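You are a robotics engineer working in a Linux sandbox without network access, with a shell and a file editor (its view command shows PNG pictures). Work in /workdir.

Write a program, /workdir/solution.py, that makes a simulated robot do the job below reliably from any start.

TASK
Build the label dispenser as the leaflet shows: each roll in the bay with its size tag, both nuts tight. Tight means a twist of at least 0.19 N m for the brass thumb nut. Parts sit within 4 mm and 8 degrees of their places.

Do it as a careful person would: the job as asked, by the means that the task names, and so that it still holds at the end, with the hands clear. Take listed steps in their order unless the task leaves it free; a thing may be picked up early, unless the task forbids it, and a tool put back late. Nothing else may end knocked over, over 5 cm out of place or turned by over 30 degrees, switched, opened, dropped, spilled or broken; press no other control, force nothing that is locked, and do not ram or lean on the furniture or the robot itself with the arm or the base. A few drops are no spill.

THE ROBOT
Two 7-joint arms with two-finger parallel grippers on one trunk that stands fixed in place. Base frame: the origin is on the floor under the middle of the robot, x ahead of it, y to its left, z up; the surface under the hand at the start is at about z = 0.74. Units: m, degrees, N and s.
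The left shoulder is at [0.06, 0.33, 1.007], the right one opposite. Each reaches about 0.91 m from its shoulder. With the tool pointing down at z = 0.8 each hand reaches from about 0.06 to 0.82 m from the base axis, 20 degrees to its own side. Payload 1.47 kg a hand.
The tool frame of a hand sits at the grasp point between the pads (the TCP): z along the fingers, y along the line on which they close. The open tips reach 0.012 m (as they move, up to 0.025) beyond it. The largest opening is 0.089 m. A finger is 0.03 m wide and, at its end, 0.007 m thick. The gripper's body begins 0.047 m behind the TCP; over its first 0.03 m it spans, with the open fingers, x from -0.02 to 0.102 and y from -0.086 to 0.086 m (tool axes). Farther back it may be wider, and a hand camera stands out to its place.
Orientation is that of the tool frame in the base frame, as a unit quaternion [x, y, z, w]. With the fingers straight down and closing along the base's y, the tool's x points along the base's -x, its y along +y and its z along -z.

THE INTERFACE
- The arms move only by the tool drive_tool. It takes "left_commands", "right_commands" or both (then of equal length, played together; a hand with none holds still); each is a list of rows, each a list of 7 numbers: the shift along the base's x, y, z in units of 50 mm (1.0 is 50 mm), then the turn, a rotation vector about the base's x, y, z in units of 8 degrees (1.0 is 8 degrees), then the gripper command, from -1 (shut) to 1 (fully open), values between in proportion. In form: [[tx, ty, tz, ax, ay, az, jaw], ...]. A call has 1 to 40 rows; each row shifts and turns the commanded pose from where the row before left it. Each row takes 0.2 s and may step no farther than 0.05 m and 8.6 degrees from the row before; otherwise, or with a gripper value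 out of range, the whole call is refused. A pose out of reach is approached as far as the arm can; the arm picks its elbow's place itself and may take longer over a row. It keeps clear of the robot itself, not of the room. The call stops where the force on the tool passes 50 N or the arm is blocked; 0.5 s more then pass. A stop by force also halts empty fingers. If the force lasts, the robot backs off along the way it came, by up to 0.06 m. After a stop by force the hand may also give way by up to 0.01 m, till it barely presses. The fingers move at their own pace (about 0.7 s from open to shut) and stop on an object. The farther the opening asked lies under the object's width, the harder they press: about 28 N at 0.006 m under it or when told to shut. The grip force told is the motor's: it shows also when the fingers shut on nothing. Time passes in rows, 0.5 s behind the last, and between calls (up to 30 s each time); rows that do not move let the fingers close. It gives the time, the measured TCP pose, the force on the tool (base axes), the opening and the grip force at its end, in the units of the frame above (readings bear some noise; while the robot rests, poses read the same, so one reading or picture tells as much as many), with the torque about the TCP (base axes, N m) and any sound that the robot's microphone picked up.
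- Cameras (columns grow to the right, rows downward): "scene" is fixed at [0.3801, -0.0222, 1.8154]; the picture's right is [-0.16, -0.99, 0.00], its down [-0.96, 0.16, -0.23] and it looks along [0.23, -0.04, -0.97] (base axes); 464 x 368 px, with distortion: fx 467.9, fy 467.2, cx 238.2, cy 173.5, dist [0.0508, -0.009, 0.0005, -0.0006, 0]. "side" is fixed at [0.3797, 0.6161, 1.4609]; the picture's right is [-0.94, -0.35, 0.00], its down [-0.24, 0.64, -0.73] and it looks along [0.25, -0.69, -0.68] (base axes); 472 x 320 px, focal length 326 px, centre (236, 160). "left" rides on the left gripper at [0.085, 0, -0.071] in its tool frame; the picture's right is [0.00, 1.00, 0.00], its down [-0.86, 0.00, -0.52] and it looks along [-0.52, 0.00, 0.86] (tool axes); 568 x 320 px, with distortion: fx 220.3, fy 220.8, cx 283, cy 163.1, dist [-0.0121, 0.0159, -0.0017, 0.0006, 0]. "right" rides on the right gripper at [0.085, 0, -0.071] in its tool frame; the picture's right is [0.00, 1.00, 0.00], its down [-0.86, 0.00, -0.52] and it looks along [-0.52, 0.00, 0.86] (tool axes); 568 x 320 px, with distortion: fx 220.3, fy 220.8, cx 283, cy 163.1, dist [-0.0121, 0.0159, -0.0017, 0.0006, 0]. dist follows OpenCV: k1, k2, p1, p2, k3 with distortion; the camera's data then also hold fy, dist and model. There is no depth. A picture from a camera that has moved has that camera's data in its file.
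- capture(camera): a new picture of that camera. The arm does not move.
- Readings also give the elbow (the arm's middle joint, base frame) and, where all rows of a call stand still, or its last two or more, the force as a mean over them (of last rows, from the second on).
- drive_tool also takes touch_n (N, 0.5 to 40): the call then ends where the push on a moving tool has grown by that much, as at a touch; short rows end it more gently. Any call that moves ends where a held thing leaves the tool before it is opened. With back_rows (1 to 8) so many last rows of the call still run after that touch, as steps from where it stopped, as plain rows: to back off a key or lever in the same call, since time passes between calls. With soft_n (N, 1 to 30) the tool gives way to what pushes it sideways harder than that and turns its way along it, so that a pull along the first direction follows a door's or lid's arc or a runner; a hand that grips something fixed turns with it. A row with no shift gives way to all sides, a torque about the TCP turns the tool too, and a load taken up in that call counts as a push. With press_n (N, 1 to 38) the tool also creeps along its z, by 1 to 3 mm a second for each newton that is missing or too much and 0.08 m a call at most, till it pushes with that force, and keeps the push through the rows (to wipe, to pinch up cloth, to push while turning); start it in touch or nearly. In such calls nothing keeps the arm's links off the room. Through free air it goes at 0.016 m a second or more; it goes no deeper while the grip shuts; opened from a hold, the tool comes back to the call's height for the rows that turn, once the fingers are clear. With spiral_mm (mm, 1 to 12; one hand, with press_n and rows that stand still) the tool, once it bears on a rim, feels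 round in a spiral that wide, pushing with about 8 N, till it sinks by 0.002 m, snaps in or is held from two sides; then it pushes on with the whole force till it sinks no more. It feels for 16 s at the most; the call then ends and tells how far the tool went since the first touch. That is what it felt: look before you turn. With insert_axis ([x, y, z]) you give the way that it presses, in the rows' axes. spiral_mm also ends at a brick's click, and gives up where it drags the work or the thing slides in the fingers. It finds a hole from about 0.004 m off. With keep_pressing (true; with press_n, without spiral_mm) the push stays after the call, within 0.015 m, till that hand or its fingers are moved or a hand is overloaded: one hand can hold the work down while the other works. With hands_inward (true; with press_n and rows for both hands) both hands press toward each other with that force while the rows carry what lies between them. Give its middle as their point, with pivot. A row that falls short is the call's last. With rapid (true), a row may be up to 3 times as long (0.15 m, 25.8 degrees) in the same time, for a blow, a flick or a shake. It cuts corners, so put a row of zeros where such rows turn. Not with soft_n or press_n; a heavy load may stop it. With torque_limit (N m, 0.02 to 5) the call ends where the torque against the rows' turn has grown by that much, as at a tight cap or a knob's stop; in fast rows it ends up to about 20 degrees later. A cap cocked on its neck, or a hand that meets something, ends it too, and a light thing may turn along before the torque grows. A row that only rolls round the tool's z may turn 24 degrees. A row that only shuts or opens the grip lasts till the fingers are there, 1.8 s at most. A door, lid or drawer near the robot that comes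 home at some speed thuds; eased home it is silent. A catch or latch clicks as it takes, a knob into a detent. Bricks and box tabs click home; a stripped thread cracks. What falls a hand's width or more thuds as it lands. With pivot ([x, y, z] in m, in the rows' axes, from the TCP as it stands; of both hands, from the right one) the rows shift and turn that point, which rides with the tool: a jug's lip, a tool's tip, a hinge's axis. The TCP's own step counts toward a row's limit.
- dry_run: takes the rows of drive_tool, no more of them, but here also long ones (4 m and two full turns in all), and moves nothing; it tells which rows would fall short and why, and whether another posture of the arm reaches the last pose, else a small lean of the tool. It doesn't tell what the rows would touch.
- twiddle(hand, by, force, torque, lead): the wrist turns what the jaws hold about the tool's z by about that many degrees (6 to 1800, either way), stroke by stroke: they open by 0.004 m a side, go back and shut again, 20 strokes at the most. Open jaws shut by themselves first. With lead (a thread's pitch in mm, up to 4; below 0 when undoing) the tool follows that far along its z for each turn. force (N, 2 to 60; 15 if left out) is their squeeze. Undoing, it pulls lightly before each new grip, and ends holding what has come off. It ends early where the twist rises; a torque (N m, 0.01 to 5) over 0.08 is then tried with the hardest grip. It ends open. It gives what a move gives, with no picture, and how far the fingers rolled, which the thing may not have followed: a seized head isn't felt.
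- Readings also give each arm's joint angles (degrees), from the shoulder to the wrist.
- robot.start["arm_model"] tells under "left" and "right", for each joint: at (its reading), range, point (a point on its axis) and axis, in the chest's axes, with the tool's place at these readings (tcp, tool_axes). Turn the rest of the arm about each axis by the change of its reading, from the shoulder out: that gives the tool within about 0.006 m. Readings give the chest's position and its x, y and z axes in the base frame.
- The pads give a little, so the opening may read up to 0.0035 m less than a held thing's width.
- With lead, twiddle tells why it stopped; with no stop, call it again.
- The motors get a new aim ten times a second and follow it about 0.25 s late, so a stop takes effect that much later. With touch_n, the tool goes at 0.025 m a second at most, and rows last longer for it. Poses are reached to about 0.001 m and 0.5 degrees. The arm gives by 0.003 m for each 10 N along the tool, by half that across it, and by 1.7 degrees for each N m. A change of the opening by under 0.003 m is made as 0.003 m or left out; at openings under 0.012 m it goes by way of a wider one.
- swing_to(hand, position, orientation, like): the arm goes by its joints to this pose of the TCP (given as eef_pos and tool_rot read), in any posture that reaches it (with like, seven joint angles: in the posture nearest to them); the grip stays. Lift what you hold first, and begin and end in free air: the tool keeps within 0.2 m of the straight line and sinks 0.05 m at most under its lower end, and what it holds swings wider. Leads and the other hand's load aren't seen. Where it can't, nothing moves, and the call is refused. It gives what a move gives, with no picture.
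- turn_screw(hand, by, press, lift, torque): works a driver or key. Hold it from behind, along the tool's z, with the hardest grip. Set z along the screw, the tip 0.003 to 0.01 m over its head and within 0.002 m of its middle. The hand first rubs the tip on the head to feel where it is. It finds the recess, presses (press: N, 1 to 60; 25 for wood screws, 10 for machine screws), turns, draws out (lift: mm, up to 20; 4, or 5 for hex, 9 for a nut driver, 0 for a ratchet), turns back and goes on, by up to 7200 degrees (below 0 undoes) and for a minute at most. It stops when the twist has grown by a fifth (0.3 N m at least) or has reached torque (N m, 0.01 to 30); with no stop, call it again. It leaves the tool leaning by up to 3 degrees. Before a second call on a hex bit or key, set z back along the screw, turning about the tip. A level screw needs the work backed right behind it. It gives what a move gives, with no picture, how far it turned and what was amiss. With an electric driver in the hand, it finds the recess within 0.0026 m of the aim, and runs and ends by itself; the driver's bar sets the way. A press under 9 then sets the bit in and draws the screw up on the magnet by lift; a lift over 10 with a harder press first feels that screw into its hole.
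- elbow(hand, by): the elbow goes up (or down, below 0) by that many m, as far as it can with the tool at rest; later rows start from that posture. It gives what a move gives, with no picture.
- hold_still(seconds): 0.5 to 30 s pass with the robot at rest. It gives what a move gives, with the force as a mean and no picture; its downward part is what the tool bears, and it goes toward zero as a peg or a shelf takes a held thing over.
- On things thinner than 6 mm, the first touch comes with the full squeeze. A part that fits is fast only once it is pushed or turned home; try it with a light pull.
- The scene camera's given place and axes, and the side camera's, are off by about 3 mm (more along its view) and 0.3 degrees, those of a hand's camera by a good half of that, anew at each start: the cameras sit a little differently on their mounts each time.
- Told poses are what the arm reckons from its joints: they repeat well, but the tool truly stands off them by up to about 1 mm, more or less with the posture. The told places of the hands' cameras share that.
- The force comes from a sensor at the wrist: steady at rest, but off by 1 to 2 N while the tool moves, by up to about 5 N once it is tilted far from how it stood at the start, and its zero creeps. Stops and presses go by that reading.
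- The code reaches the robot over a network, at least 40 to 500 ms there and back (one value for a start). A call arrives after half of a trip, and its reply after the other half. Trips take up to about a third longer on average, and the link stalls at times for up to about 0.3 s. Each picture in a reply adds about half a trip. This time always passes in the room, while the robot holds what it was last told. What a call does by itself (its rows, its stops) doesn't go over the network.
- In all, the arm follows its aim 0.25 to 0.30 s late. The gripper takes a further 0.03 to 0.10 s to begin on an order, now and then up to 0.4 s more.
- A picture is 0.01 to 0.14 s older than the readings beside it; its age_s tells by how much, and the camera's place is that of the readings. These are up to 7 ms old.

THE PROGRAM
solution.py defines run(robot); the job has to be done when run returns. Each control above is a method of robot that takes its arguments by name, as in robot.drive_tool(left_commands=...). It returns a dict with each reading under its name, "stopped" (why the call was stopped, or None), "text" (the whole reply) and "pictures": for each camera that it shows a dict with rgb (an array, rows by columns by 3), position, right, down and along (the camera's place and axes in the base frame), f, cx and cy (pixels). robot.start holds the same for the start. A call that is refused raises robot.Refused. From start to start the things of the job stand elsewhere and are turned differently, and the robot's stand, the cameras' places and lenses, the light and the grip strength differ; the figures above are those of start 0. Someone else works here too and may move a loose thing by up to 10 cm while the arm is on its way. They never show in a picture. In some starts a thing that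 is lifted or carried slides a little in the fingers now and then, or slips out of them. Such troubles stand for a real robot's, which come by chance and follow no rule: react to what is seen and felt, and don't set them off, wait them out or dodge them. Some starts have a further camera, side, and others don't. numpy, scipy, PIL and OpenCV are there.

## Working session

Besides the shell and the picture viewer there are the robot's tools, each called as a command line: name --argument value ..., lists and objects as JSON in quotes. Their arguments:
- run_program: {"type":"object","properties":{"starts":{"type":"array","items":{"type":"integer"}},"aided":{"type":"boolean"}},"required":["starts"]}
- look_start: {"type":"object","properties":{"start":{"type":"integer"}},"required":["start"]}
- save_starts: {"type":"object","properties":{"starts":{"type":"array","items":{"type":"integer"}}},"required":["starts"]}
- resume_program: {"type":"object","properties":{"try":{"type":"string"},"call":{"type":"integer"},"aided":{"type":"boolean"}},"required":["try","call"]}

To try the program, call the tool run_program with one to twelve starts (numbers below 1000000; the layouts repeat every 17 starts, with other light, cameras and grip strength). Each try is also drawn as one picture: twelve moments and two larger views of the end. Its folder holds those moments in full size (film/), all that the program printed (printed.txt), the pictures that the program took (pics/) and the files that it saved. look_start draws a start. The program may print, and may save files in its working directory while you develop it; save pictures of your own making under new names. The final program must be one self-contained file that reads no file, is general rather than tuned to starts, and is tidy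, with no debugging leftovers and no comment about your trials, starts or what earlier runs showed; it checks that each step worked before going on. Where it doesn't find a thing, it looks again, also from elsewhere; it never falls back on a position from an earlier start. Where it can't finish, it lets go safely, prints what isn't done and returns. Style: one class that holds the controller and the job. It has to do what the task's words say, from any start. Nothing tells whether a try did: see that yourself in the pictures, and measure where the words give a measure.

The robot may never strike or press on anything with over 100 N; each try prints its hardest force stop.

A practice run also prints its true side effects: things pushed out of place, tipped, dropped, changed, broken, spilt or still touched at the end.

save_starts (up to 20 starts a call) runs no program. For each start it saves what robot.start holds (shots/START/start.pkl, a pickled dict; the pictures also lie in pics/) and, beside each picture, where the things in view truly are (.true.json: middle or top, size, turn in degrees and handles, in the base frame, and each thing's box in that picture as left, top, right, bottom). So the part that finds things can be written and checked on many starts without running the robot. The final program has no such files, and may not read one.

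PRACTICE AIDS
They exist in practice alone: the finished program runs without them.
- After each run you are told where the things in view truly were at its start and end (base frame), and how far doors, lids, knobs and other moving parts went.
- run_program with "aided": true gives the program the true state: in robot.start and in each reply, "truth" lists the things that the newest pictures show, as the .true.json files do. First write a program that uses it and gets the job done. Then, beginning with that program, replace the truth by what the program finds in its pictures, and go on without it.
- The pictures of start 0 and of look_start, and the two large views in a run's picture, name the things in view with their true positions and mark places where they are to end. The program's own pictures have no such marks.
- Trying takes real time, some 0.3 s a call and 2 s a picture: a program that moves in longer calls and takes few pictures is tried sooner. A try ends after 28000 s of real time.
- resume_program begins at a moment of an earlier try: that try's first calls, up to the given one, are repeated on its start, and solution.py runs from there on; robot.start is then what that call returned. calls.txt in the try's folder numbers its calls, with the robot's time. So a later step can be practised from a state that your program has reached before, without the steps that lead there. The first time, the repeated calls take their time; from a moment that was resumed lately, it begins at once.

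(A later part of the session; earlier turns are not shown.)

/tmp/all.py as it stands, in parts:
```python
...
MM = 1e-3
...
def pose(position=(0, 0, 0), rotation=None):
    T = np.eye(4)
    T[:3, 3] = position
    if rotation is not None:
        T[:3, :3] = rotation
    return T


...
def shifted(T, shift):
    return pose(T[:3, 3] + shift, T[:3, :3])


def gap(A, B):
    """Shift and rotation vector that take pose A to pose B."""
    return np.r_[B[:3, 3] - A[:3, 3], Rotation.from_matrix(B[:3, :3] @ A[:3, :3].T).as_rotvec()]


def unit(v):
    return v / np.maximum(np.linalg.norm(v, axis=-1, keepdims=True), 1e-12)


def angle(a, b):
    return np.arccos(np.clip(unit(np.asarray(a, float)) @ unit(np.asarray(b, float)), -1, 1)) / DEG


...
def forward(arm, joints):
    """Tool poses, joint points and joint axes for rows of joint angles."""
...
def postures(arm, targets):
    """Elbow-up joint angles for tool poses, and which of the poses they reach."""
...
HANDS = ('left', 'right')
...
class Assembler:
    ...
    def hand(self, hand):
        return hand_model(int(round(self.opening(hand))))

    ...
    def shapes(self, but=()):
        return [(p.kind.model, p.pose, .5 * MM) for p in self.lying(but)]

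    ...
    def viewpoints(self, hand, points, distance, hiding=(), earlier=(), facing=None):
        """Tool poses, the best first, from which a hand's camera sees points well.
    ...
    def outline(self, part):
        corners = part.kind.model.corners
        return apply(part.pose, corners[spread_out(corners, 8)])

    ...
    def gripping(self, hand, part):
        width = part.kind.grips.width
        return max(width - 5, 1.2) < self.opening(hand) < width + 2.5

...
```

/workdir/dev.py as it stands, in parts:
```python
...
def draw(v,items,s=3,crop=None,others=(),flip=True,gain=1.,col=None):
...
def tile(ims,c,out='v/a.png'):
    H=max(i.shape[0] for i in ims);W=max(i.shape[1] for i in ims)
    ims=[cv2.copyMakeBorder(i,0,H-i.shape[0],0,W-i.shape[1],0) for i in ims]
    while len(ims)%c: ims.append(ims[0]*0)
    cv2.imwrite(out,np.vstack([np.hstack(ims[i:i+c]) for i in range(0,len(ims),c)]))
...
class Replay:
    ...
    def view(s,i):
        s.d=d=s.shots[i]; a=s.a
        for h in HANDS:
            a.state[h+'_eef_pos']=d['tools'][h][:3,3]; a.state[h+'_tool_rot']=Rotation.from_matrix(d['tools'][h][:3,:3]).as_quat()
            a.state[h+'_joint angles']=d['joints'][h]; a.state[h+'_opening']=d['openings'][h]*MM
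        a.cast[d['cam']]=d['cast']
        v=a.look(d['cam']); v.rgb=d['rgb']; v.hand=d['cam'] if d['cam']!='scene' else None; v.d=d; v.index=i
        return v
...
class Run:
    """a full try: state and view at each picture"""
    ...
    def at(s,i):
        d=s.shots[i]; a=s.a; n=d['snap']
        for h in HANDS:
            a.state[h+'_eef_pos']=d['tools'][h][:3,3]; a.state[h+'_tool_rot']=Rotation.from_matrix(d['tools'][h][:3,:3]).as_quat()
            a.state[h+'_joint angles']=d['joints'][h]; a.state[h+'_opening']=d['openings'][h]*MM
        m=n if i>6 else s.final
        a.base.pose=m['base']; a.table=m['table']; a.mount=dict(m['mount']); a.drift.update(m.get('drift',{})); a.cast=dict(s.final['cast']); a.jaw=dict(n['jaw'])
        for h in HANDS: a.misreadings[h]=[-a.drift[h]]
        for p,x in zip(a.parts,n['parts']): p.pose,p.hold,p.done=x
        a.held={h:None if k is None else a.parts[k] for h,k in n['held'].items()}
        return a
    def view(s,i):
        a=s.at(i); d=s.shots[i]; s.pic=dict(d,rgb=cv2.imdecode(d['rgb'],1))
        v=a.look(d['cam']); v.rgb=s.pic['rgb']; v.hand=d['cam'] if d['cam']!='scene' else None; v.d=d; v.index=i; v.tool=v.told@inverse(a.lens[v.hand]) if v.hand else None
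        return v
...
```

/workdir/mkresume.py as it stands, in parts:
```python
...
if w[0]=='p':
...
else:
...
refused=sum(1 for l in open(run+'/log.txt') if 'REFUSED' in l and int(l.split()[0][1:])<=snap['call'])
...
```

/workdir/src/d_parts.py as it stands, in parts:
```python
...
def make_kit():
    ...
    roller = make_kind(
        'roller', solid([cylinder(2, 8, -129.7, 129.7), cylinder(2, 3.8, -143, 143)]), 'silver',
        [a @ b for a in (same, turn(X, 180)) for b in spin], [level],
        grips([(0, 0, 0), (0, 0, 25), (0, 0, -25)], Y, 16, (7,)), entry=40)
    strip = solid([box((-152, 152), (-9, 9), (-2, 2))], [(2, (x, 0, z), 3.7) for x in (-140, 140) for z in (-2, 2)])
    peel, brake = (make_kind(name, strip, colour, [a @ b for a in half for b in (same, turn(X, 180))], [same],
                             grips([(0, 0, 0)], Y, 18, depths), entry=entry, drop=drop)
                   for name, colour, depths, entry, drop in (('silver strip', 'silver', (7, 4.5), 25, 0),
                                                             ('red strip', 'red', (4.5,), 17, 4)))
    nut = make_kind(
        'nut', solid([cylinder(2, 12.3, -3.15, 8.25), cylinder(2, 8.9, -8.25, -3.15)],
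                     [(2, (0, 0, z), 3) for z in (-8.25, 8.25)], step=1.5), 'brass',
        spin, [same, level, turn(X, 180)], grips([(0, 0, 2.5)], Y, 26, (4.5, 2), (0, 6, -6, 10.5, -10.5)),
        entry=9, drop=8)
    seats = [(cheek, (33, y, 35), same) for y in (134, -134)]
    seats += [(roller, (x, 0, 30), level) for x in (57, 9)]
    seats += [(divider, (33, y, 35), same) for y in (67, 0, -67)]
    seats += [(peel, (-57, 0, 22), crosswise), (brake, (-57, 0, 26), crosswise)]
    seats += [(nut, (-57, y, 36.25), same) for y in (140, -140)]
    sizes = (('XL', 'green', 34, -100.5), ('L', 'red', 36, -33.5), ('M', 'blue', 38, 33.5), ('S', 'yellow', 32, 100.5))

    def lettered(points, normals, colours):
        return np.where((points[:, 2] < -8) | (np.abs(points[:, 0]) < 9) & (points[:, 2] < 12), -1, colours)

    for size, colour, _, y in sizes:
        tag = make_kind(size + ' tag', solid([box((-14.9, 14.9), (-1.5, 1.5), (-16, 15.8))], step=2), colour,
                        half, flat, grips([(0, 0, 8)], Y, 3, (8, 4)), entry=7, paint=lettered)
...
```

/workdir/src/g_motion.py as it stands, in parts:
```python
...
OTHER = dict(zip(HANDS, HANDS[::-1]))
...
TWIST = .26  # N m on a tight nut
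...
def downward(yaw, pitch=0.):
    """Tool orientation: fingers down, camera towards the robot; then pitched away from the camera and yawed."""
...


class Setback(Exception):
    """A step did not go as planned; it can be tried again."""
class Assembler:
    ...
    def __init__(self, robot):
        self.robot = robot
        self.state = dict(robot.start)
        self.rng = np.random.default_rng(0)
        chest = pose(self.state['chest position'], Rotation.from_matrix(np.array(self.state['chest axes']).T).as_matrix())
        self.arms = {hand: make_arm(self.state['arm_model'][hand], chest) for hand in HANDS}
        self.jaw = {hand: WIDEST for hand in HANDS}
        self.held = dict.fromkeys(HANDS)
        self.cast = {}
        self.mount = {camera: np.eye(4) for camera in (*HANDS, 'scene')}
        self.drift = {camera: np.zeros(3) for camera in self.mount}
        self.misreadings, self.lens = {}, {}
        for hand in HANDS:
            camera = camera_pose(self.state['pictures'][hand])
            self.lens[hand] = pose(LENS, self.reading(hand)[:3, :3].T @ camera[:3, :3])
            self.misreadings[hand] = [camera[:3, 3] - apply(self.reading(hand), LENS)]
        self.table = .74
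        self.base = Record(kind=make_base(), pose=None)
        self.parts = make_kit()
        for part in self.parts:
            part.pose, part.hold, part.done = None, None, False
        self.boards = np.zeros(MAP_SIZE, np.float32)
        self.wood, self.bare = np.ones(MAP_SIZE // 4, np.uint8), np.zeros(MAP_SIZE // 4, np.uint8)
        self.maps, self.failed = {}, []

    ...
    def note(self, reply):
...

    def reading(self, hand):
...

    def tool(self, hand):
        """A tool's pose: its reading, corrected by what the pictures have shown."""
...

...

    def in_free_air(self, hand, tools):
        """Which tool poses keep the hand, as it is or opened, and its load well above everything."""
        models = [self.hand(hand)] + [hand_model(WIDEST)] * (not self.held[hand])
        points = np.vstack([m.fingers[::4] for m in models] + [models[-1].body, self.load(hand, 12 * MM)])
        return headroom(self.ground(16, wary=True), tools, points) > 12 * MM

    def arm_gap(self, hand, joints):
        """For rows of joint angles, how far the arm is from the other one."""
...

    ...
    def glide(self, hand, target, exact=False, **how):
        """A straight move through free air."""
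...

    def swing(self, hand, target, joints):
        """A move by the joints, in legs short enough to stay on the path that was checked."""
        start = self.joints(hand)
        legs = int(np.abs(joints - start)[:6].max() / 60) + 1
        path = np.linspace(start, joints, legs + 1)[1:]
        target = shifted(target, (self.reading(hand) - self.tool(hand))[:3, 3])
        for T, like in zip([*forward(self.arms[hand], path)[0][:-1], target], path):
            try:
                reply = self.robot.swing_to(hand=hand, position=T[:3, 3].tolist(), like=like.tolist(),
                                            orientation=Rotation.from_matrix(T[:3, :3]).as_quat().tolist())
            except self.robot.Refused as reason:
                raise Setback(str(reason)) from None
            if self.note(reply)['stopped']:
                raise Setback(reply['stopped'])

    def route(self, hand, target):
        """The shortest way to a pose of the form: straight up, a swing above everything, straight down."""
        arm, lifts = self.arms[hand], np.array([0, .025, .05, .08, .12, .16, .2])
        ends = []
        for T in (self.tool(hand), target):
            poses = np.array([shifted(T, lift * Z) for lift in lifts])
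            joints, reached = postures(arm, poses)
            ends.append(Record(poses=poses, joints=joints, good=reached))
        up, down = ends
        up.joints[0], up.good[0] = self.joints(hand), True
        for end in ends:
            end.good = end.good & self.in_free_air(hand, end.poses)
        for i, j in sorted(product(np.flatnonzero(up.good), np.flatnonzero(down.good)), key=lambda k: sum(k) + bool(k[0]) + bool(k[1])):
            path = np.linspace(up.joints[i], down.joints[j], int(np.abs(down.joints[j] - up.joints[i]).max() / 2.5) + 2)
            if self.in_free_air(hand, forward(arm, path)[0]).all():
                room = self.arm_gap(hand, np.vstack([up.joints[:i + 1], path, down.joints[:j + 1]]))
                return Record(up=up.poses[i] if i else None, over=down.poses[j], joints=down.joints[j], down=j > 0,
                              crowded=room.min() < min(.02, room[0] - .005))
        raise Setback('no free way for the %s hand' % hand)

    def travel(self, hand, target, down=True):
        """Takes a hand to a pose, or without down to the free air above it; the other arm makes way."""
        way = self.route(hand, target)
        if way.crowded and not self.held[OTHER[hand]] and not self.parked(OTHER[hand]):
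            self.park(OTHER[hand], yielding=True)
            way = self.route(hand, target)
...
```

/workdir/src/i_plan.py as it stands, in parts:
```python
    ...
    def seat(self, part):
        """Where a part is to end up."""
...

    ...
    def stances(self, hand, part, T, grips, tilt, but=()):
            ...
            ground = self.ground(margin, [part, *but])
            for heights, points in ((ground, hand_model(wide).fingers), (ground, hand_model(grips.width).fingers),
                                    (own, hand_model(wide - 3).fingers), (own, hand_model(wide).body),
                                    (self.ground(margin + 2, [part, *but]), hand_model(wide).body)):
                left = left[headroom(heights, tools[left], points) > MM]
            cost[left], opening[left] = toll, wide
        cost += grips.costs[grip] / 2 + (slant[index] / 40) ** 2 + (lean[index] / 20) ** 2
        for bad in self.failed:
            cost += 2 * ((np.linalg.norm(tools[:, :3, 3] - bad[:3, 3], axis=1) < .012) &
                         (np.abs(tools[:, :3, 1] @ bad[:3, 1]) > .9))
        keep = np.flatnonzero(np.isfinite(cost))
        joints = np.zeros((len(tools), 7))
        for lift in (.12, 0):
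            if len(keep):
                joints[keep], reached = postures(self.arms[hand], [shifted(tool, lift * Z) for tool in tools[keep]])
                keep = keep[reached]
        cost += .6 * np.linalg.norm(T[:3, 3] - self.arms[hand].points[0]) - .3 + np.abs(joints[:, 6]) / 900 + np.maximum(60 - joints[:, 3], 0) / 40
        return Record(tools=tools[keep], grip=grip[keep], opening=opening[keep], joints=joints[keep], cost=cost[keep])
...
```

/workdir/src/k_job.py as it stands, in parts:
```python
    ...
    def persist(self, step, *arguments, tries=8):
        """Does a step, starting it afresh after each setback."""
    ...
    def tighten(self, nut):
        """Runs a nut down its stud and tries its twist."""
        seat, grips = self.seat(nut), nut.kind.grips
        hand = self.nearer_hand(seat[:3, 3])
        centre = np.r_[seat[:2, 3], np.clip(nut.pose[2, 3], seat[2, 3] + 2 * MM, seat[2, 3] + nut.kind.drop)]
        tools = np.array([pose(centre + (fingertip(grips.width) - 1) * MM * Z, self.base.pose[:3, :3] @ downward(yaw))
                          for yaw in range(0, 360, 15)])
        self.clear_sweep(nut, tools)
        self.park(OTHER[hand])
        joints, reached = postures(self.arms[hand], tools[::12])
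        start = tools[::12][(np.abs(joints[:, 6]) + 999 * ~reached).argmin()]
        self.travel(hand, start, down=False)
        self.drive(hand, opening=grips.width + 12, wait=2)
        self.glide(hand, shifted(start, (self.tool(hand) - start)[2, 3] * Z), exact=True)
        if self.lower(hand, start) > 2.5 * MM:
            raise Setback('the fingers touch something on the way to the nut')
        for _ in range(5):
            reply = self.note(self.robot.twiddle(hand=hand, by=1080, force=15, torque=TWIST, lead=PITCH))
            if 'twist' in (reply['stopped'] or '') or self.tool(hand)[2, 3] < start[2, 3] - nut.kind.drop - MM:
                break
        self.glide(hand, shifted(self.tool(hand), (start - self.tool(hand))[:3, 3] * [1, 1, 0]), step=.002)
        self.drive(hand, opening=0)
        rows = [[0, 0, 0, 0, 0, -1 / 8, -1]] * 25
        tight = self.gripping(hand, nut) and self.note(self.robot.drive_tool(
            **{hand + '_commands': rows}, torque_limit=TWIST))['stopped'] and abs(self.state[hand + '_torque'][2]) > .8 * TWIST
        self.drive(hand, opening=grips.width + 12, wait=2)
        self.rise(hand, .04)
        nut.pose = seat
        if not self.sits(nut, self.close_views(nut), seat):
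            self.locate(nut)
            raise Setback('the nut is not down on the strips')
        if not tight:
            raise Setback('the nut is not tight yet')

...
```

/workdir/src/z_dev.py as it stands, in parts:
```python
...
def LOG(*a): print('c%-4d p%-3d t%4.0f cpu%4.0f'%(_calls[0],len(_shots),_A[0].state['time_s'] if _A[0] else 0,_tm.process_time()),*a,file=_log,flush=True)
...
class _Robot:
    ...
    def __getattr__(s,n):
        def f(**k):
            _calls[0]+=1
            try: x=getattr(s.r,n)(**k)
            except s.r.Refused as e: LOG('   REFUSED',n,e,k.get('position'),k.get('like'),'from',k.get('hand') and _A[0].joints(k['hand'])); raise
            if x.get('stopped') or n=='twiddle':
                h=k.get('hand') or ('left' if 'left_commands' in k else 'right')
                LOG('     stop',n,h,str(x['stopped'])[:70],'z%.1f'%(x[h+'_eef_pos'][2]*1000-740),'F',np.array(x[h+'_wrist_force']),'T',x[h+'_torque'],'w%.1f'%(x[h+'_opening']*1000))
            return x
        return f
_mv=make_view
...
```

```bash
cd /workdir && grep -n -A32 '===== 9 nut' runs/015_start0/log.txt | head -48 | cut -c1-200; grep -h sits runs/015_*/log.txt | cut -c25-120 | head -30
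```

```text
75:c366  p94  t 578 cpu 102 ===== 9 nut
76-c373  p96  t 588 cpu 105   locate nut e0.78 c0.99 s1.1 [453.8 271.4 757.6] axis [ 0.2  0.2 10. ] moved 2.8
77-c373  p96  t 588 cpu 106   plan nut left 0.3 tilt 0/0 38 38 
78-c383  p97  t 610 cpu 107   picked w24.8 hover e0.91 c0.96 s0.5 [ 0.2  0.2 -0.1] mm [-0.  0.  0.] deg
79-c393  p99  t 630 cpu 107   hold 1.4 [ 0.   0.5 -1.3] mm [ 0. -0.  0.] deg
80-c399  p99  t 637 cpu 107      stop drive_tool left stopped in row 4 (left hand): the force on the tool changed by as much z68.6 F [-0.9 -0.1  0.5] T [-0.03, -0.02, -0.03] w24.8
81-c403  p101 t 642 cpu 108   sits True e0.82 c0.82 s1.1 [ 0.4 -0.  -0. ] mm [ 1.8  0.3 -0. ] deg
82-c411  p101 t 659 cpu 108      stop twiddle left None z65.5 F [-0.2  0.1  0.2] T [0.0, -0.03, -0.02] w37.9
83-c412  p101 t 721 cpu 108      stop twiddle left None z64.3 F [-0.2 -0.1  0.2] T [0.03, -0.03, -0.02] w37.9
84-c413  p101 t 780 cpu 108      stop twiddle left the twist at the wrist rose to the torque asked for z63.7 F [0.  0.1 0.2] T [-0.01, 0.0, -0.01] w37.9
85-c416  p101 t 808 cpu 108      stop drive_tool left stopped in row 3 (left hand): the torque grew by the amount asked; the z63.7 F [ 1.  -0.5  0.2] T [-0.07, -0.02, -0.05] w24.8
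86-c424  p103 t 821 cpu 108   sits True e0.75 c0.81 s1.1 [-0.6 -0.1  2.2] mm [-1.8 -0.6 -0. ] deg
87-c424  p103 t 821 cpu 108   SETBACK <run_path>.Setback: the nut is not tight yet | e0.75 c0.81 s1.1
88-c432  p103 t 833 cpu 109      stop twiddle left the twist at the wrist rose to the torque asked for z62.6 F [0.1 0.1 0.3] T [-0.01, 0.02, -0.01] w37.9
89-c435  p103 t 847 cpu 109      stop drive_tool left stopped in row 3 (left hand): the torque grew by the amount asked; the z62.7 F [-0.7 -0.1  0.3] T [0.08, 0.04, 0.0] w24.8
90-c443  p105 t 858 cpu 109   sits True e0.76 c0.88 s1.1 [-0.2  0.2  2.1] mm [-1.6 -1.7 -0. ] deg
91-c443  p105 t 858 cpu 109   SETBACK <run_path>.Setback: the nut is not tight yet | e0.76 c0.88 s1.1
92-c451  p105 t 872 cpu 109      stop twiddle left the twist at the wrist rose to the torque asked for z63.6 F [0.2 0.  0.2] T [0.0, 0.03, -0.01] w37.9
93-c454  p105 t 886 cpu 109      stop drive_tool left stopped in row 3 (left hand): the torque grew by the amount asked; the z63.6 F [0.3 0.2 0.2] T [0.04, 0.02, 0.0] w24.8
94-c462  p107 t 897 cpu 110   sits True e0.76 c0.88 s1.1 [-0.4  0.2  2. ] mm [-1.3 -2.1 -0. ] deg
95-c462  p107 t 897 cpu 110   SETBACK <run_path>.Setback: the nut is not tight yet | e0.76 c0.88 s1.1
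96-c468  p107 t 909 cpu 110      stop twiddle left the twist at the wrist rose to the torque asked for z63.5 F [ 0.2 -0.2  0.4] T [0.04, 0.03, -0.02] w37.9
97-c471  p107 t 923 cpu 110      stop drive_tool left stopped in row 3 (left hand): the torque grew by the amount asked; the z63.5 F [ 0.4 -0.1  0.2] T [0.03, 0.05, -0.01] w24.8
98-c479  p109 t 935 cpu 110   sits True e0.75 c0.89 s1.1 [-0.4 -0.2  2. ] mm [-1.2 -2.1 -0. ] deg
99-c479  p109 t 935 cpu 110   SETBACK <run_path>.Setback: the nut is not tight yet | e0.75 c0.89 s1.1
100-c480  p109 t 939 cpu 110 end wall 1141
   sits True e0.84 c0.75 s0.9 [0.3 0.2 0.1] mm [ 0.2 -0.1  0.1] deg
   sits True e0.85 c0.67 s0.9 [-0.5 -0.  -0.3] mm [-0.6  0.1  0.1] deg
   sits True e0.82 c0.75 s5.4 [ 0.2  0.1 -0.2] mm [ 0.  -0.   0.1] deg
   sits True e0.78 c0.84 s5.5 [ 0.4  0.5 -1.1] mm [-0.2  0.   0.1] deg
   sits True e0.96 c0.88 s1.1 [-0.2  0.6  0.3] mm [-0.4  0.1 -0.1] deg
   sits True e0.93 c0.90 s1.1 [0.5 0.2 0.1] mm [ 0.4 -0.  -0.1] deg
   sits True e0.94 c0.93 s1.1 [0.3 0.8 0.4] mm [ 0.5 -0.   0.1] deg
   sits True e0.94 c0.95 s1.0 [ 0.6 -0.1  0.3] mm [-0.2 -0.2  0. ] deg
   sits True e0.94 c0.99 s1.0 [ 0.1 -0.   1.3] mm [-0.  -0.2 -0.3] deg
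   sits True e0.82 c0.82 s1.1 [ 0.4 -0.  -0. ] mm [ 1.8  0.3 -0. ] deg
   sits True e0.75 c0.81 s1.1 [-0.6 -0.1  2.2] mm [-1.8 -0.6 -0. ] deg
   sits True e0.76 c0.88 s1.1 [-0.2  0.2  2.1] mm [-1.6 -1.7 -0. ] deg
   sits True e0.76 c0.88 s1.1 [-0.4  0.2  2. ] mm [-1.3 -2.1 -0. ] deg
   sits True e0.75 c0.89 s1.1 [-0.4 -0.2  2. ] mm [-1.2 -2.1 -0. ] deg
   sits True e0.78 c0.73 s0.9 [-0.4 -0.1 -0.1] mm [0. 0. 0.] deg
   sits True e0.84 c0.72 s1.0 [ 0.2  0.  -0.3] mm [-0.3 -0.1 -0.1] deg
   sits True e0.90 c0.87 s4.9 [0.8 0.4 0.8] mm [-0.1 -0.   0.1] deg
   sits True e0.81 c0.81 s4.9 [0.3 0.4 0.3] mm [ 0.1  0.  -0.1] deg
   sits True e0.94 c0.84 s1.1 [-0.1  0.1 -0.1] mm [ 0.1  0.1 -0.1] deg
   sits True e0.92 c0.83 s1.1 [ 0.6 -0.9 -0.2] mm [-0.7  0.2 -0. ] deg
   sits True e0.92 c0.86 s1.1 [ 0.4  0.  -0.2] mm [ 0.3  0.  -0. ] deg
   sits True e0.89 c0.94 s1.1 [ 0.1 -0.1  0.3] mm [ 0.1  0.3 -0.1] deg
   sits True e0.93 c0.99 s1.1 [-0.4 -0.1  1.4] mm [0.1 0.3 0.1] deg
   sits True e0.85 c0.82 s0.9 [ 0.4 -0.1 -0.2] mm [-0.2  0.2  0. ] deg
   sits True e0.87 c0.68 s1.0 [ 0.3  0.2 -0.5] mm [-0.1  0.4 -0.1] deg
   sits True e0.77 c0.61 s5.5 [0.5 0.2 0.1] mm [ 0.  -0.   0.1] deg
   sits True e0.82 c0.77 s5.7 [ 0.8  0.9 -0.8] mm [-0.4  0.  -0.1] deg
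   sits False e0.97 c0.82 s0.3 [-0.3  0.2  1.1] mm [-0.2  0.3  0.2] deg
   sits True e0.94 c0.63 s1.0 [ 1.  -0.1  0.5] mm [-0.6  0.6  0.1] deg
   sits True e0.93 c0.83 s1.1 [ 0.1 -0.   0.2] mm [-0.4  0.  -0.1] deg
```

```bash
cd /workdir && python - <<'E'
def sub(f,a,b):
    s=open(f).read(); assert s.count(a)==1,(f,a,s.count(a)); open(f,'w').write(s.replace(a,b))
f='src/g_motion.py'
s=open(f).read()
i=s.index('    def swing(self'); 
s=s[:i]+'''    def swing(self, hand, target, joints):
        """A move by the joints, in legs short enough to stay on the path that was checked. False if it is refused."""
        start = self.joints(hand)
        legs = int(np.abs(joints - start)[:6].max() / 60) + 1
        path = np.linspace(start, joints, legs + 1)[1:]
        target = shifted(target, (self.reading(hand) - self.tool(hand))[:3, 3])
        for T, like in zip([*forward(self.arms[hand], path)[0][:-1], target], path):
            try:
                reply = self.robot.swing_to(hand=hand, position=T[:3, 3].tolist(), like=like.tolist(),
                                            orientation=Rotation.from_matrix(T[:3, :3]).as_quat().tolist())
            except self.robot.Refused:
                return False
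            if self.note(reply)['stopped']:
                raise Setback(reply['stopped'])
        return True

    def route(self, hand, target, spare):
        """The shortest way to a pose of the form: straight up, a swing with height to spare, straight down."""
        arm, lifts = self.arms[hand], np.array([0, .025, .05, .08, .12, .16, .2, .25])
        ends = []
        for T in (self.tool(hand), target):
            poses = np.array([shifted(T, lift * Z) for lift in lifts])
            joints, reached = postures(arm, poses)
            ends.append(Record(poses=poses, joints=joints, good=reached))
        up, down = ends
        up.joints[0], up.good[0] = self.joints(hand), True
        for end in ends:
            end.good = end.good & self.in_free_air(hand, end.poses, spare)
        pairs = product(np.flatnonzero(up.good), np.flatnonzero(down.good))
        for i, j in sorted(pairs, key=lambda pair: sum(pair) + np.count_nonzero(pair)):
            path = np.linspace(up.joints[i], down.joints[j], int(np.abs(down.joints[j] - up.joints[i]).max() / 2.5) + 2)
            if self.in_free_air(hand, forward(arm, path)[0], spare).all():
                room = self.arm_gap(hand, np.vstack([up.joints[:i + 1], path, down.joints[:j + 1]]))
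                return Record(up=up.poses[i] if i else None, over=down.poses[j], joints=down.joints[j], down=j > 0,
                              crowded=room.min() < min(.02, room[0] - .005))

    def travel(self, hand, target, down=True, yielding=False):
        """Takes a hand to a pose, or without down to the free air above it; higher ways are tried after a refusal.

        If the arms would come close, the other one goes aside first, or a yielding one backs away from it."""
        other = OTHER[hand]
        for spare in (0, .04, .08):
            way = self.route(hand, target, spare)
            if way and way.crowded:
                if yielding:
                    away = unit((self.tool(hand) - self.tool(other))[:3, 3] * [1, 1, 0])
                    self.glide(hand, shifted(self.tool(hand), .08 * away + .04 * Z))
                elif not self.held[other]:
                    self.park(other, yielding=True)
                way = self.route(hand, target, spare)
            if not way or way.crowded:
                break
            if way.up is not None:
                self.glide(hand, way.up)
            if self.swing(hand, way.over, way.joints):
                if way.down and down:
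                    self.glide(hand, target)
                return
        self.failed.append(target)
        raise Setback('there is no free way for the %s hand' % hand)

    def park(self, hand, yielding=False):
        """Takes a hand aside."""
        side = np.sign(self.arms[hand].points[0, 1])
        target = pose([.36, .54 * side, self.table + .25], downward(120 * side))
        if np.linalg.norm(gap(self.tool(hand), target)[:3]) > .01:
            self.travel(hand, target, yielding=yielding)
'''
open(f,'w').write(s)
sub(f,"def in_free_air(self, hand, tools):","def in_free_air(self, hand, tools, spare=0.):")
sub(f,"tools, points) > 12 * MM","tools, points) > 12 * MM + spare")
sub('src/i_plan.py',"""            cost += 2 * ((np.linalg.norm(tools[:, :3, 3] - bad[:3, 3], axis=1) < .012) &
                         (np.abs(tools[:, :3, 1] @ bad[:3, 1]) > .9))""","""            cost += 2 * ((np.linalg.norm(tools[:, :2, 3] - bad[:2, 3], axis=1) < .012) & (tools[:, 2, 3] > bad[2, 3] - .06) &
                         (np.abs(tools[:, :3, 1] @ bad[:3, 1]) > .9))""")
f='src/d_parts.py'
sub(f,"entry=9, drop=8)","entry=9, drop=6)")
sub(f,"(brake, (-57, 0, 26), crosswise)","(brake, (-57, 0, 27.2), crosswise)")
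sub(f,"(-57, y, 36.25)","(-57, y, 38.2)")
sub(f,"('red strip', 'red', (4.5,), 17, 4)","('red strip', 'red', (4.5,), 16, 4)")
f='src/k_job.py'
sub(f,"""        tight = self.gripping(hand, nut) and self.note(self.robot.drive_tool(
            **{hand + '_commands': rows}, torque_limit=TWIST))['stopped'] and abs(self.state[hand + '_torque'][2]) > .8 * TWIST
""","""        tight = self.gripping(hand, nut) and 'torque' in (self.note(self.robot.drive_tool(
            **{hand + '_commands': rows}, torque_limit=TWIST))['stopped'] or '')
""")
sub(f,"np.clip(nut.pose[2, 3], seat[2, 3] + 2 * MM,","np.clip(nut.pose[2, 3], seat[2, 3],")
sub(f,"start[2, 3] - nut.kind.drop - MM:","start[2, 3] - nut.kind.drop - 2 * MM:")
sub(f,"""            for part in self.parts:
                self.persist(self.place, part)""","""            for part in (p for p in self.parts if not p.done):
                self.persist(self.place, part)""")
sub('src/z_dev.py',"            return x\n","                if n=='twiddle': LOG('        ',[l for l in x['text'].split('\\n') if 'roll' in l or 'turn' in l][:2])\n            return x\n")
E
python mkresume.py 015_start0 9
```

```text
1933 solution.py
runs/015_start0 call 366
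```

resume_program --try "015_start0" --call 366

```text
start 0: the program ran to its end; ended at 1578 s after 436 calls; force stops 0; side effects: none; picture: runs/018_start0/film.png
truly, at the start (base frame, m): dispenser base middle [0.65, -0.1, 0.762], turned -90.0 degrees; notched cheek middle [0.535, -0.3, 0.775], turned -90.0 degrees; notched cheek middle [0.535, -0.345, 0.775], turned -90.0 degrees; roll divider middle [0.685, -0.3, 0.775], turned -90.0 degrees; roll divider middle [0.685, -0.345, 0.775], turned -90.0 degrees; roll divider middle [0.685, -0.39, 0.775], turned -90.0 degrees; bed roller middle [0.61, -0.445, 0.764], turned 0.0 degrees; bed roller middle [0.61, -0.495, 0.764], turned 0.0 degrees; small size roll middle [0.62, 0.25, 0.78], turned -90.0 degrees; small size tag middle [0.535, 0.163, 0.764], turned -90.0 degrees; medium size roll middle [0.725, 0.14, 0.786], turned -90.0 degrees; medium size tag middle [0.535, 0.291, 0.764], turned -90.0 degrees; large size roll middle [0.62, 0.14, 0.784], turned -90.0 degrees; large size tag middle [0.535, 0.099, 0.764], turned -90.0 degrees; extra large size roll middle [0.725, 0.25, 0.782], turned -90.0 degrees; extra large size tag middle [0.535, 0.227, 0.764], turned -90.0 degrees
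truly, at the end (base frame, m): dispenser base middle [0.65, -0.1, 0.762], turned -90.0 degrees; notched cheek middle [0.683, -0.234, 0.775], turned -90.0 degrees; notched cheek middle [0.683, 0.034, 0.775], turned -90.0 degrees; roll divider middle [0.683, -0.033, 0.775], turned -90.0 degrees; roll divider middle [0.684, -0.1, 0.775], turned -90.0 degrees; roll divider middle [0.684, -0.167, 0.775], turned -90.0 degrees; bed roller middle [0.659, -0.099, 0.77], turned 90.0 degrees; bed roller middle [0.708, -0.1, 0.77], turned 90.0 degrees; small size roll middle [0.683, 0.001, 0.801], turned -90.0 degrees; small size tag middle [0.564, 0.001, 0.764], turned -90.0 degrees; medium size roll middle [0.683, -0.067, 0.808], turned -90.0 degrees; medium size tag middle [0.564, -0.066, 0.764], turned -90.0 degrees; large size roll middle [0.683, -0.133, 0.806], turned -90.0 degrees; large size tag middle [0.564, -0.133, 0.764], turned -90.0 degrees; extra large size roll middle [0.683, -0.201, 0.803], turned -90.0 degrees; extra large size tag middle [0.564, -0.2, 0.764], turned -90.0 degrees
The dispenser is built.
```

View /workdir/runs/018_start0/film.png

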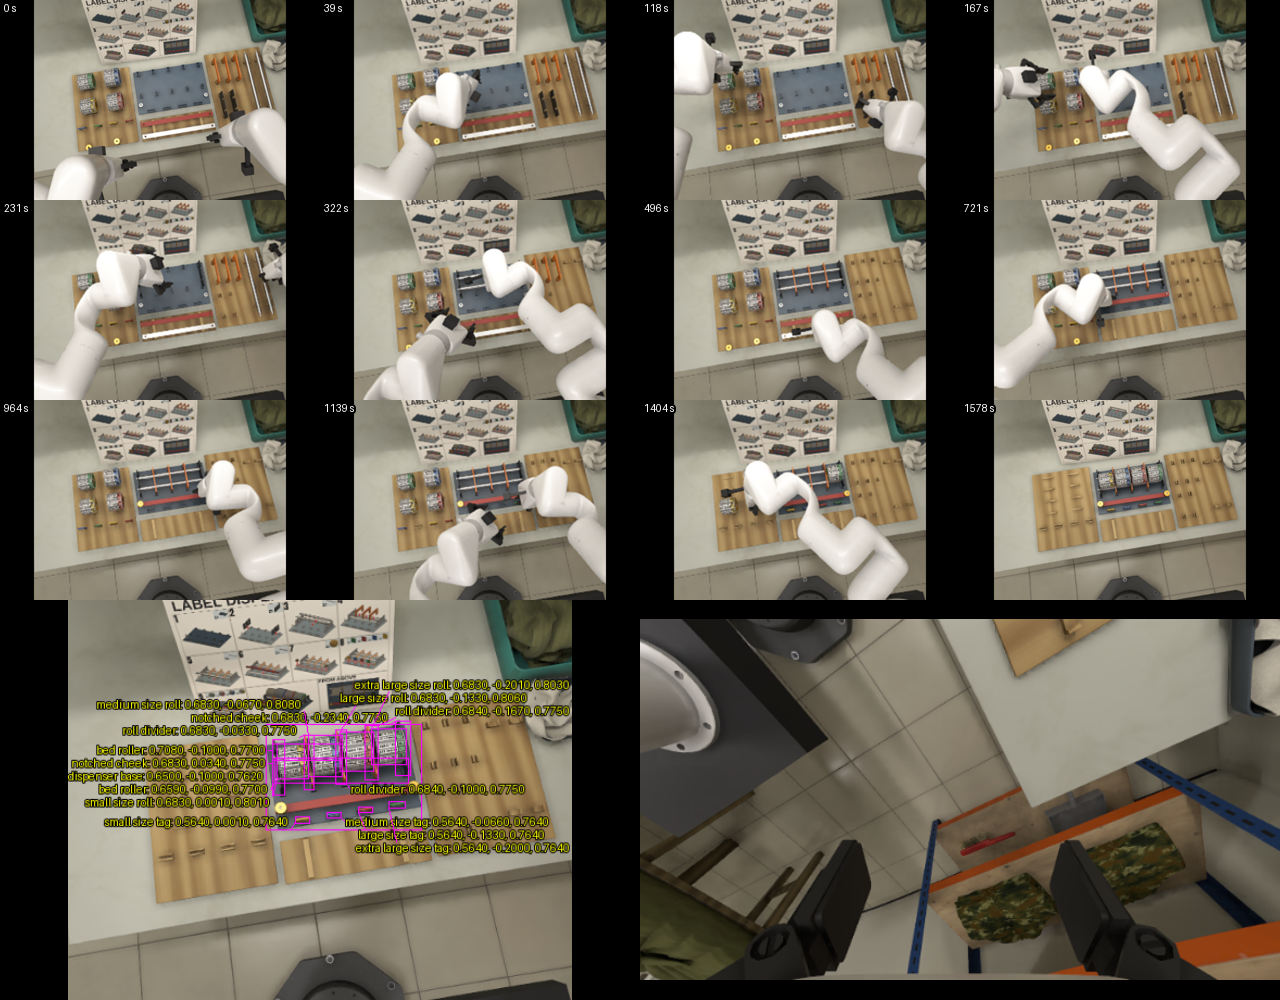

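```bash
cd /workdir && cut -c1-190 runs/018_start0/log.txt | cut -c1-12,25- | grep -v '^c[0-9 ]*p[0-9 ]* *\[\]'
```

```text
c367  p0   t ===== 9 nut
c374  p2   t   locate nut e0.76 c0.99 s1.1 [454.  271.1 757.4] axis [-0.4  0.1 10. ] moved 2.1
c374  p2   t   plan nut left 0.3 tilt 0/0 38 38 
c385  p3   t   picked w24.8 hover e0.90 c0.97 s0.5 [-0.   0.3  0.1] mm [-0.  0. -0.] deg
c395  p5   t   hold 0.7 [ 0.   0.4 -0.5] mm [ 0. -0.  0.] deg
c402  p5   t      stop drive_tool left stopped in row 5 (left hand): the force on the tool changed by as much z67.7 F [-1.6  0.9  0.3] T [-0.02, 0.0, -0.03] w24.8
c402  p5   t    lower short 1.7 F [-1.6  0.9  0.3]
c406  p7   t   sits True e0.84 c0.81 s1.1 [ 0.4 -0.   0. ] mm [1.2 0.8 0. ] deg
c414  p7   t      stop twiddle left None z67.2 F [-0.2  0.1  0.3] T [-0.01, -0.04, -0.02] w37.9
c414  p7   t          ['fingers rolled: 1080.0']
c415  p7   t      stop twiddle left None z64.1 F [-0.2 -0.1  0.2] T [0.05, -0.04, -0.02] w37.9
c415  p7   t          ['fingers rolled: 930.0']
c416  p7   t      stop twiddle left the twist at the wrist rose to the torque asked for z63.5 F [-0.1  0.2  0.2] T [-0.02, -0.01, -0.02] w37.9
c416  p7   t          ['fingers rolled: 154.0']
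c419  p7   t      stop drive_tool left stopped in row 3 (left hand): the torque grew by the amount asked; the z63.6 F [ 0.7 -0.1  0.2] T [-0.11, -0.03, -0.06] w24.8
c427  p9   t   sits True e0.83 c0.88 s1.0 [-0.4 -0.1  0.3] mm [-2.1  0.6  0. ] deg
c427  p9   t ===== 10 nut
c435  p11  t   locate nut e0.82 c0.95 s1.1 [459.9 157.7 757.3] axis [ 0.4  0.2 10. ] moved 2.8
c435  p11  t   plan nut right 0.3 tilt 0/0 38 38 
c447  p12  t   picked w25.6 hover e0.88 c0.98 s0.5 [-0.  0.  0.] mm [ 0. -0.  0.] deg
c455  p14  t   hold 0.4 [ 0.1  0.3 -0.1] mm [-0. -0. -0.] deg
c463  p14  t      stop drive_tool right stopped in row 4 (right hand): the force on the tool changed by as muc z68.2 F [-0.1  0.2 -0.4] T [0.01, 0.05, 0.0] w25.6
c463  p14  t    lower short 1.9 F [-0.1  0.2 -0.4]
c467  p16  t   sits True e0.81 c0.83 s1.1 [ 0.2 -0.2  0.1] mm [-3.4  1.   0. ] deg
c477  p16  t      stop twiddle right None z66.3 F [0.3 0.1 0.2] T [0.0, 0.06, -0.02] w39.2
c477  p16  t          ['fingers rolled: 1080.0']
c478  p16  t      stop twiddle right None z64.6 F [ 0.2  0.2 -0.1] T [-0.02, 0.06, -0.02] w37.9
c478  p16  t          ['fingers rolled: 900.0']
c479  p16  t      stop twiddle right the twist at the wrist rose to the torque asked for z64.3 F [0.3 0.2 0. ] T [-0.01, 0.08, -0.02] w37.9
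c479  p16  t          ['fingers rolled: 183.0']
c482  p16  t      stop drive_tool right stopped in row 2 (right hand): the torque grew by the amount asked; th z64.4 F [ 0.5  0.2 -0.1] T [0.02, 0.06, -0.03] w24.8
c489  p18  t   sits True e0.74 c0.81 s1.1 [-0.2 -0.2  0.4] mm [-1.9 -1.4 -0. ] deg
c489  p18  t ===== 11 XL tag
c493  p20  t   locate XL tag e0.86 c0.85 s0.9 [535.3 227.7 764.2] axis [-0.1 -0.1 10. ] moved 1.4
c493  p20  t   plan XL tag right 1.0 tilt 15/14 15 15 
c505  p21  t   picked w3.2 hover e0.94 c0.82 s0.4 [0.3 0.2 0.1] mm [ 0.  -0.   0.3] deg
c513  p23  t   hold 0.0 [0. 0. 0.] mm [0. 0. 0.] deg
c519  p23  t      stop drive_tool right stopped in row 4 (right hand): the force on the tool changed by as muc z54.0 F [ 0.2 -0.1 -0.6] T [0.03, 0.13, 0.0] w3.2
c519  p23  t    lower short 6.9 F [ 0.2 -0.1 -0.6]
c522  p25  t   hold 0.5 [0.2 0.5 0. ] mm [ 0. -0. -0.] deg
c532  p27  t   sits True e0.87 c0.90 s1.0 [-0.6  0.4 -0.3] mm [-1.  -0.1  0.4] deg
c532  p27  t ===== 12 L tag
c536  p29  t   locate L tag e0.86 c0.97 s0.9 [535.1  99.9 764.4] axis [ 0.1 -0.1 10. ] moved 1.1
c536  p29  t   plan L tag right 0.5 tilt 0/0 15 15 
c545  p30  t   picked w2.8 hover e0.86 c0.84 s0.6 [ 0.6 -0.5  0.1] mm [-0.  -0.  -0.3] deg
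c549  p30  t   NO WATCHER
c550  p31  t   hold 0.0 [0. 0. 0.] mm [0. 0. 0.] deg
c558  p31  t    lower short 1.8 F [-4.5 -1.4  2. ]
c561  p32  t   sits True e0.98 c0.94 s0.6 [-0.5  0.4 -0.3] mm [-1.  -0.1  0.3] deg
c561  p32  t ===== 13 M tag
c567  p34  t   locate M tag e0.80 c0.80 s0.9 [534.8 291.  764.4] axis [ 0.4  0.1 10. ] moved 1.6
c567  p34  t   plan M tag left 0.5 tilt 0/0 15 15 
c577  p35  t   picked w2.8 hover e0.88 c0.92 s0.6 [ 0.4  0.1 -0. ] mm [-0.  -0.   0.2] deg
c582  p35  t   NO WATCHER
c583  p36  t   hold 0.0 [0. 0. 0.] mm [0. 0. 0.] deg
c591  p36  t    lower short 1.4 F [-3.7  0.1  1.6]
c594  p37  t   sits True e0.91 c0.94 s0.6 [-0.4  0.2  0.2] mm [-0.3  0.1 -0.3] deg
c594  p37  t ===== 14 S tag
c600  p39  t   locate S tag e0.85 c0.97 s1.1 [535.  164.2 764.4] axis [ 0.1 -0.1 10. ] moved 0.9
c600  p39  t   plan S tag left 0.4 tilt 0/0 15 15 
c610  p40  t   picked w2.8 hover e0.97 c0.89 s0.6 [0.2 0.1 0.2] mm [ 0.  -0.  -0.3] deg
c614  p40  t   NO WATCHER
c615  p41  t   hold 0.0 [0. 0. 0.] mm [0. 0. 0.] deg
c620  p41  t      stop drive_tool left stopped in row 3 (left hand): the force on the tool changed by as much z56.7 F [-0.3  0.8  1.1] T [-0.1, 0.05, -0.01] w2.8
c620  p41  t    lower short 9.6 F [-0.3  0.8  1.1]
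c622  p42  t   hold 0.0 [0. 0. 0.] mm [0. 0. 0.] deg
c630  p42  t      stop drive_tool left stopped in row 6 (left hand): the force on the tool changed by as much z56.2 F [-0.4  0.8  0.1] T [-0.09, 0.04, 0.0] w2.8
c630  p42  t    lower short 9.1 F [-0.4  0.8  0.1]
c632  p43  t   hold 0.0 [0. 0. 0.] mm [0. 0. 0.] deg
c638  p43  t      stop drive_tool left stopped in row 3 (left hand): the force on the tool changed by as much z57.4 F [-0.3  1.1  0.4] T [-0.11, 0.07, -0.03] w2.8
c638  p43  t    lower short 10.3 F [-0.3  1.1  0.4]
c640  p44  t   hold 0.0 [0. 0. 0.] mm [0. 0. 0.] deg
c646  p44  t    lower short 2.7 F [-6.3  1.7  4.6]
c649  p45  t   sits True e0.96 c0.92 s0.6 [-0.7 -0.   0.1] mm [-0.2  0.1  0.8] deg
c649  p45  t ===== 15 XL roll
c655  p47  t   locate XL roll e0.80 c0.94 s1.5 [725.3 250.9 782.4] axis [  0.  -10.   -0.1] moved 1.8
c655  p47  t   plan XL roll left 5.7 tilt 59/59 80 80 
c665  p48  t   picked w67.6 hover e0.92 c0.50 s0.4 [ 0.3  0.6 -0.3] mm [-0.  -0.  -0.5] deg
c673  p50  t   hold 0.8 [ 0.1 -0.5 -0.2] mm [0.  0.  0.4] deg
c685  p52  t   sits True e0.89 c0.50 s1.0 [ 0.1 -0.6 -0.4] mm [-0.6  0.   0.1] deg
c685  p52  t ===== 16 L roll
c693  p54  t   locate L roll e0.77 c0.94 s1.5 [620.1 140.6 784.8] axis [ -0.  -10.    0.1] moved 0.5
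c693  p54  t   plan L roll right 0.9 tilt 14/14 84 84 
c705  p55  t   picked w71.5 hover e0.80 c0.50 s0.7 [ 0.3 -0.1 -0.1] mm [-0.  0.  0.] deg
c712  p57  t   hold 1.3 [-0.4  0.6 -1. ] mm [ 0.  0. -0.] deg
c718  p57  t    lower short 1.3 F [ 0.3  0.1 -1.4]
c722  p59  t   sits True e0.81 c0.94 s1.2 [ 0.1 -0.2 -0.4] mm [-0.5  0.  -0.3] deg
c722  p59  t ===== 17 M roll
c726  p61  t   locate M roll e0.79 c0.92 s1.5 [725.  140.4 787. ] axis [ -0.  -10.    0.1] moved 1.5
c726  p61  t   plan M roll left 1.3 tilt 0/14 88 88 
c736  p62  t   picked w75.6 hover e0.67 c0.93 s0.8 [-0.  0.  0.] mm [-0.  0.  0.] deg
c747  p64  t   hold 1.3 [ 0.7  0.7 -0.9] mm [-0.  0.  0.] deg
c752  p64  t    lower short 1.4 F [-0.2  0.9 -0.2]
c756  p66  t   sits True e0.89 c0.83 s0.8 [-0.1  0.1 -0.4] mm [-0.6  0.  -0.2] deg
c756  p66  t ===== 18 S roll
c762  p68  t   locate S roll e0.79 c0.93 s1.5 [620.2 250.1 780.5] axis [  0.1 -10.    0.3] moved 1.7
c762  p68  t   plan S roll left 0.9 tilt 15/14 76 76 
c770  p69  t   picked w64.0 hover e0.71 c0.44 s0.8 [0.3 0.1 0.1] mm [0. 0. 0.] deg
c777  p71  t   hold 2.8 [ 0.5  2.1 -1.1] mm [ 0.   0.  -0.5] deg
c780  p73  t   hold 0.8 [-0.4 -0.5  0. ] mm [-0.  -0.  -0.2] deg
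c792  p75  t   sits False e0.91 c0.25 s0.6 [ 0.   0.2 -1.3] mm [-0.  0.  0.] deg
c798  p77  t   locate S roll e0.79 c0.94 s1.0 [683.4   1.2 802.5] axis [  0.  -10.   -0.1] moved 1.9
c798  p77  t   sits True e0.78 c0.94 s1.0 [-0.  -0.6 -0.4] mm [-0.7  0.   0.1] deg
c802  p77  t end wall 1058
```

```bash
cd /workdir && export OMP_NUM_THREADS=1 OPENBLAS_NUM_THREADS=1 && sed -i 's/m=n if i>6 else s.final/m=n if n["base"] is not None and (i>6 or n["call"]>100) else s.final/' dev.py && cat > t44.py <<'E'
from dev import *
R=Run('018_start0')
for i in (31,36,41):
    a=R.at(i); h=[k for k in HANDS if a.held[k]][0]; o=OTHER[h]; p=a.held[h]
    print(i,h,a.tool(h)[:3,3],a.tool(h)[:3,0],a.joints(h),a.tool(o)[:3,3],a.joints(o))
    hiding = a.shapes() + [(a.hand(h).whole, a.tool(h), 0)]
    V=a.viewpoints(o,a.outline(p),.17+.4*p.kind.model.radius,hiding=hiding,facing=a.tool(h)[:3,1])
    print(len(V))
    for k,T in enumerate(V[:40:3]):
        w=a.route(o,T,0); print('  ',3*k,T[:3,3],T[:3,2],T[:3,0],w and (w.crowded,w.joints))
E
python t44.py
```

```text
Traceback (most recent call last):
  File "/workdir/t44.py", line 4, in <module>
    a=R.at(i); h=[k for k in HANDS if a.held[k]][0]; o=OTHER[h]; p=a.held[h]
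                 ~~~~~~~~~~~~~~~~~~~~~~~~~~~~~~~^^^
IndexError: list index out of range
```

```bash
cd /workdir && export OMP_NUM_THREADS=1 OPENBLAS_NUM_THREADS=1 && sed -i 's/for i in (31,36,41)/for i in (30,35,40)/' t44.py && python t44.py
```

```text
30 right [ 0.57 -0.13  0.8 ] [0. 1. 0.] [ 21.3  26.1  -0.1 110.4   0.4  43.8 -68.9] [0.36 0.54 0.99] [-33.6 -20.8  -1.2 133.7  -0.4  67.1 -94.6]
0
35 left [ 0.56 -0.07  0.8 ] [-0. -1. -0.] [ 36.3  43.5   2.5  81.4  -2.3  55.  -50.7] [ 0.36 -0.54  0.99] [-34.3 -20.8  -0.7 133.8  -0.1  67.1 -94.8]
0
40 left [0.57 0.   0.8 ] [ 0.01 -1.   -0.  ] [ 32.1  36.3   1.2  93.8  -1.1  50.  -55.8] [ 0.36 -0.54  0.99] [-34.2 -20.7  -0.7 133.7  -0.2  67.  -94.8]
0
```

```bash
cd /workdir && export OMP_NUM_THREADS=1 OPENBLAS_NUM_THREADS=1 && cat > t44.py <<'E'
from dev import *
R=Run('018_start0')
for i in (21,30,35,40):
    a=R.at(i); h=[k for k in HANDS if a.held[k]][0]; o=OTHER[h]; p=a.held[h]
    centre=p.pose[:3,3]
    aim = a.lens[o][:3, :3] @ unit(np.array([0, -.15, 1]))
    for pitch in (-25,-5,15,35,55,70):
      out=[]
      for d in (.18,.234,.306,.38):
        tools = np.array([pose(centre - Rm @ (a.lens[o][:3, 3] + d * aim), Rm) for Rm in (downward(yaw, pitch) for yaw in range(0, 360, 20))])
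        j,ok=postures(a.arms[o],tools); fa=a.in_free_air(o,tools); g=a.arm_gap(o,j)
        out.append('%2d/%2d/%2d/%2d/%2d'%(ok.sum(),(ok&fa).sum(),(ok&(g>.04)).sum(),(ok&fa&(g>.04)).sum(),(ok&fa&(g>.02)).sum()))
      if i in(21,40): print(i,pitch,'elev %.0f'%(90-angle(downward(0,pitch)@aim,-Z)),out)
V=[R.view(i) for i in (21,22,30,35,40)]
ims=[]
for v in V:
    a=R.at(v.index); p=[q for q in a.held.values() if q][0]
    ims.append(draw(v,[(p.kind.model,p.pose)],3,crop=(p.pose[:3,3],130,130),others=[]))
tile(ims,5)
E
python t44.py
```

```text
21 -25 elev 88 [' 8/ 8/ 0/ 0/ 0', ' 7/ 7/ 0/ 0/ 0', ' 7/ 7/ 0/ 0/ 0', ' 6/ 6/ 0/ 0/ 1']
21 -5 elev 72 [' 5/ 5/ 0/ 0/ 0', ' 0/ 0/ 0/ 0/ 0', ' 0/ 0/ 0/ 0/ 0', ' 0/ 0/ 0/ 0/ 0']
21 15 elev 52 [' 6/ 6/ 0/ 0/ 0', ' 6/ 6/ 0/ 0/ 0', ' 5/ 5/ 0/ 0/ 2', ' 5/ 5/ 3/ 3/ 3']
21 35 elev 32 [' 8/ 8/ 0/ 0/ 0', ' 8/ 8/ 0/ 0/ 0', ' 7/ 7/ 3/ 3/ 4', ' 7/ 7/ 4/ 4/ 4']
21 55 elev 12 [' 7/ 4/ 0/ 0/ 0', ' 6/ 4/ 0/ 0/ 0', ' 6/ 3/ 4/ 2/ 2', ' 7/ 5/ 5/ 4/ 4']
21 70 elev -3 [' 6/ 0/ 0/ 0/ 0', ' 6/ 0/ 0/ 0/ 0', ' 6/ 0/ 4/ 0/ 0', ' 6/ 0/ 5/ 0/ 0']
40 -25 elev 88 ['12/ 7/ 0/ 0/ 0', '12/12/ 0/ 0/ 0', '11/11/ 0/ 0/ 0', '10/10/ 0/ 0/ 0']
40 -5 elev 72 ['16/16/ 0/ 0/ 0', '16/16/ 0/ 0/ 0', '16/16/ 0/ 0/ 0', '17/17/ 0/ 0/ 0']
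40 15 elev 52 ['17/17/ 0/ 0/ 0', '13/13/ 0/ 0/ 0', '10/10/ 0/ 0/ 0', ' 9/ 9/ 3/ 3/ 4']
40 35 elev 32 ['12/12/ 0/ 0/ 0', '10/10/ 0/ 0/ 0', '10/10/ 0/ 0/ 5', ' 9/ 9/ 5/ 5/ 6']
40 55 elev 12 [' 9/ 2/ 0/ 0/ 0', ' 9/ 7/ 0/ 0/ 0', ' 9/ 7/ 7/ 5/ 5', ' 8/ 5/ 6/ 3/ 3']
40 70 elev -3 [' 9/ 0/ 0/ 0/ 0', ' 8/ 0/ 0/ 0/ 0', ' 8/ 0/ 6/ 0/ 0', ' 6/ 0/ 4/ 0/ 0']
```

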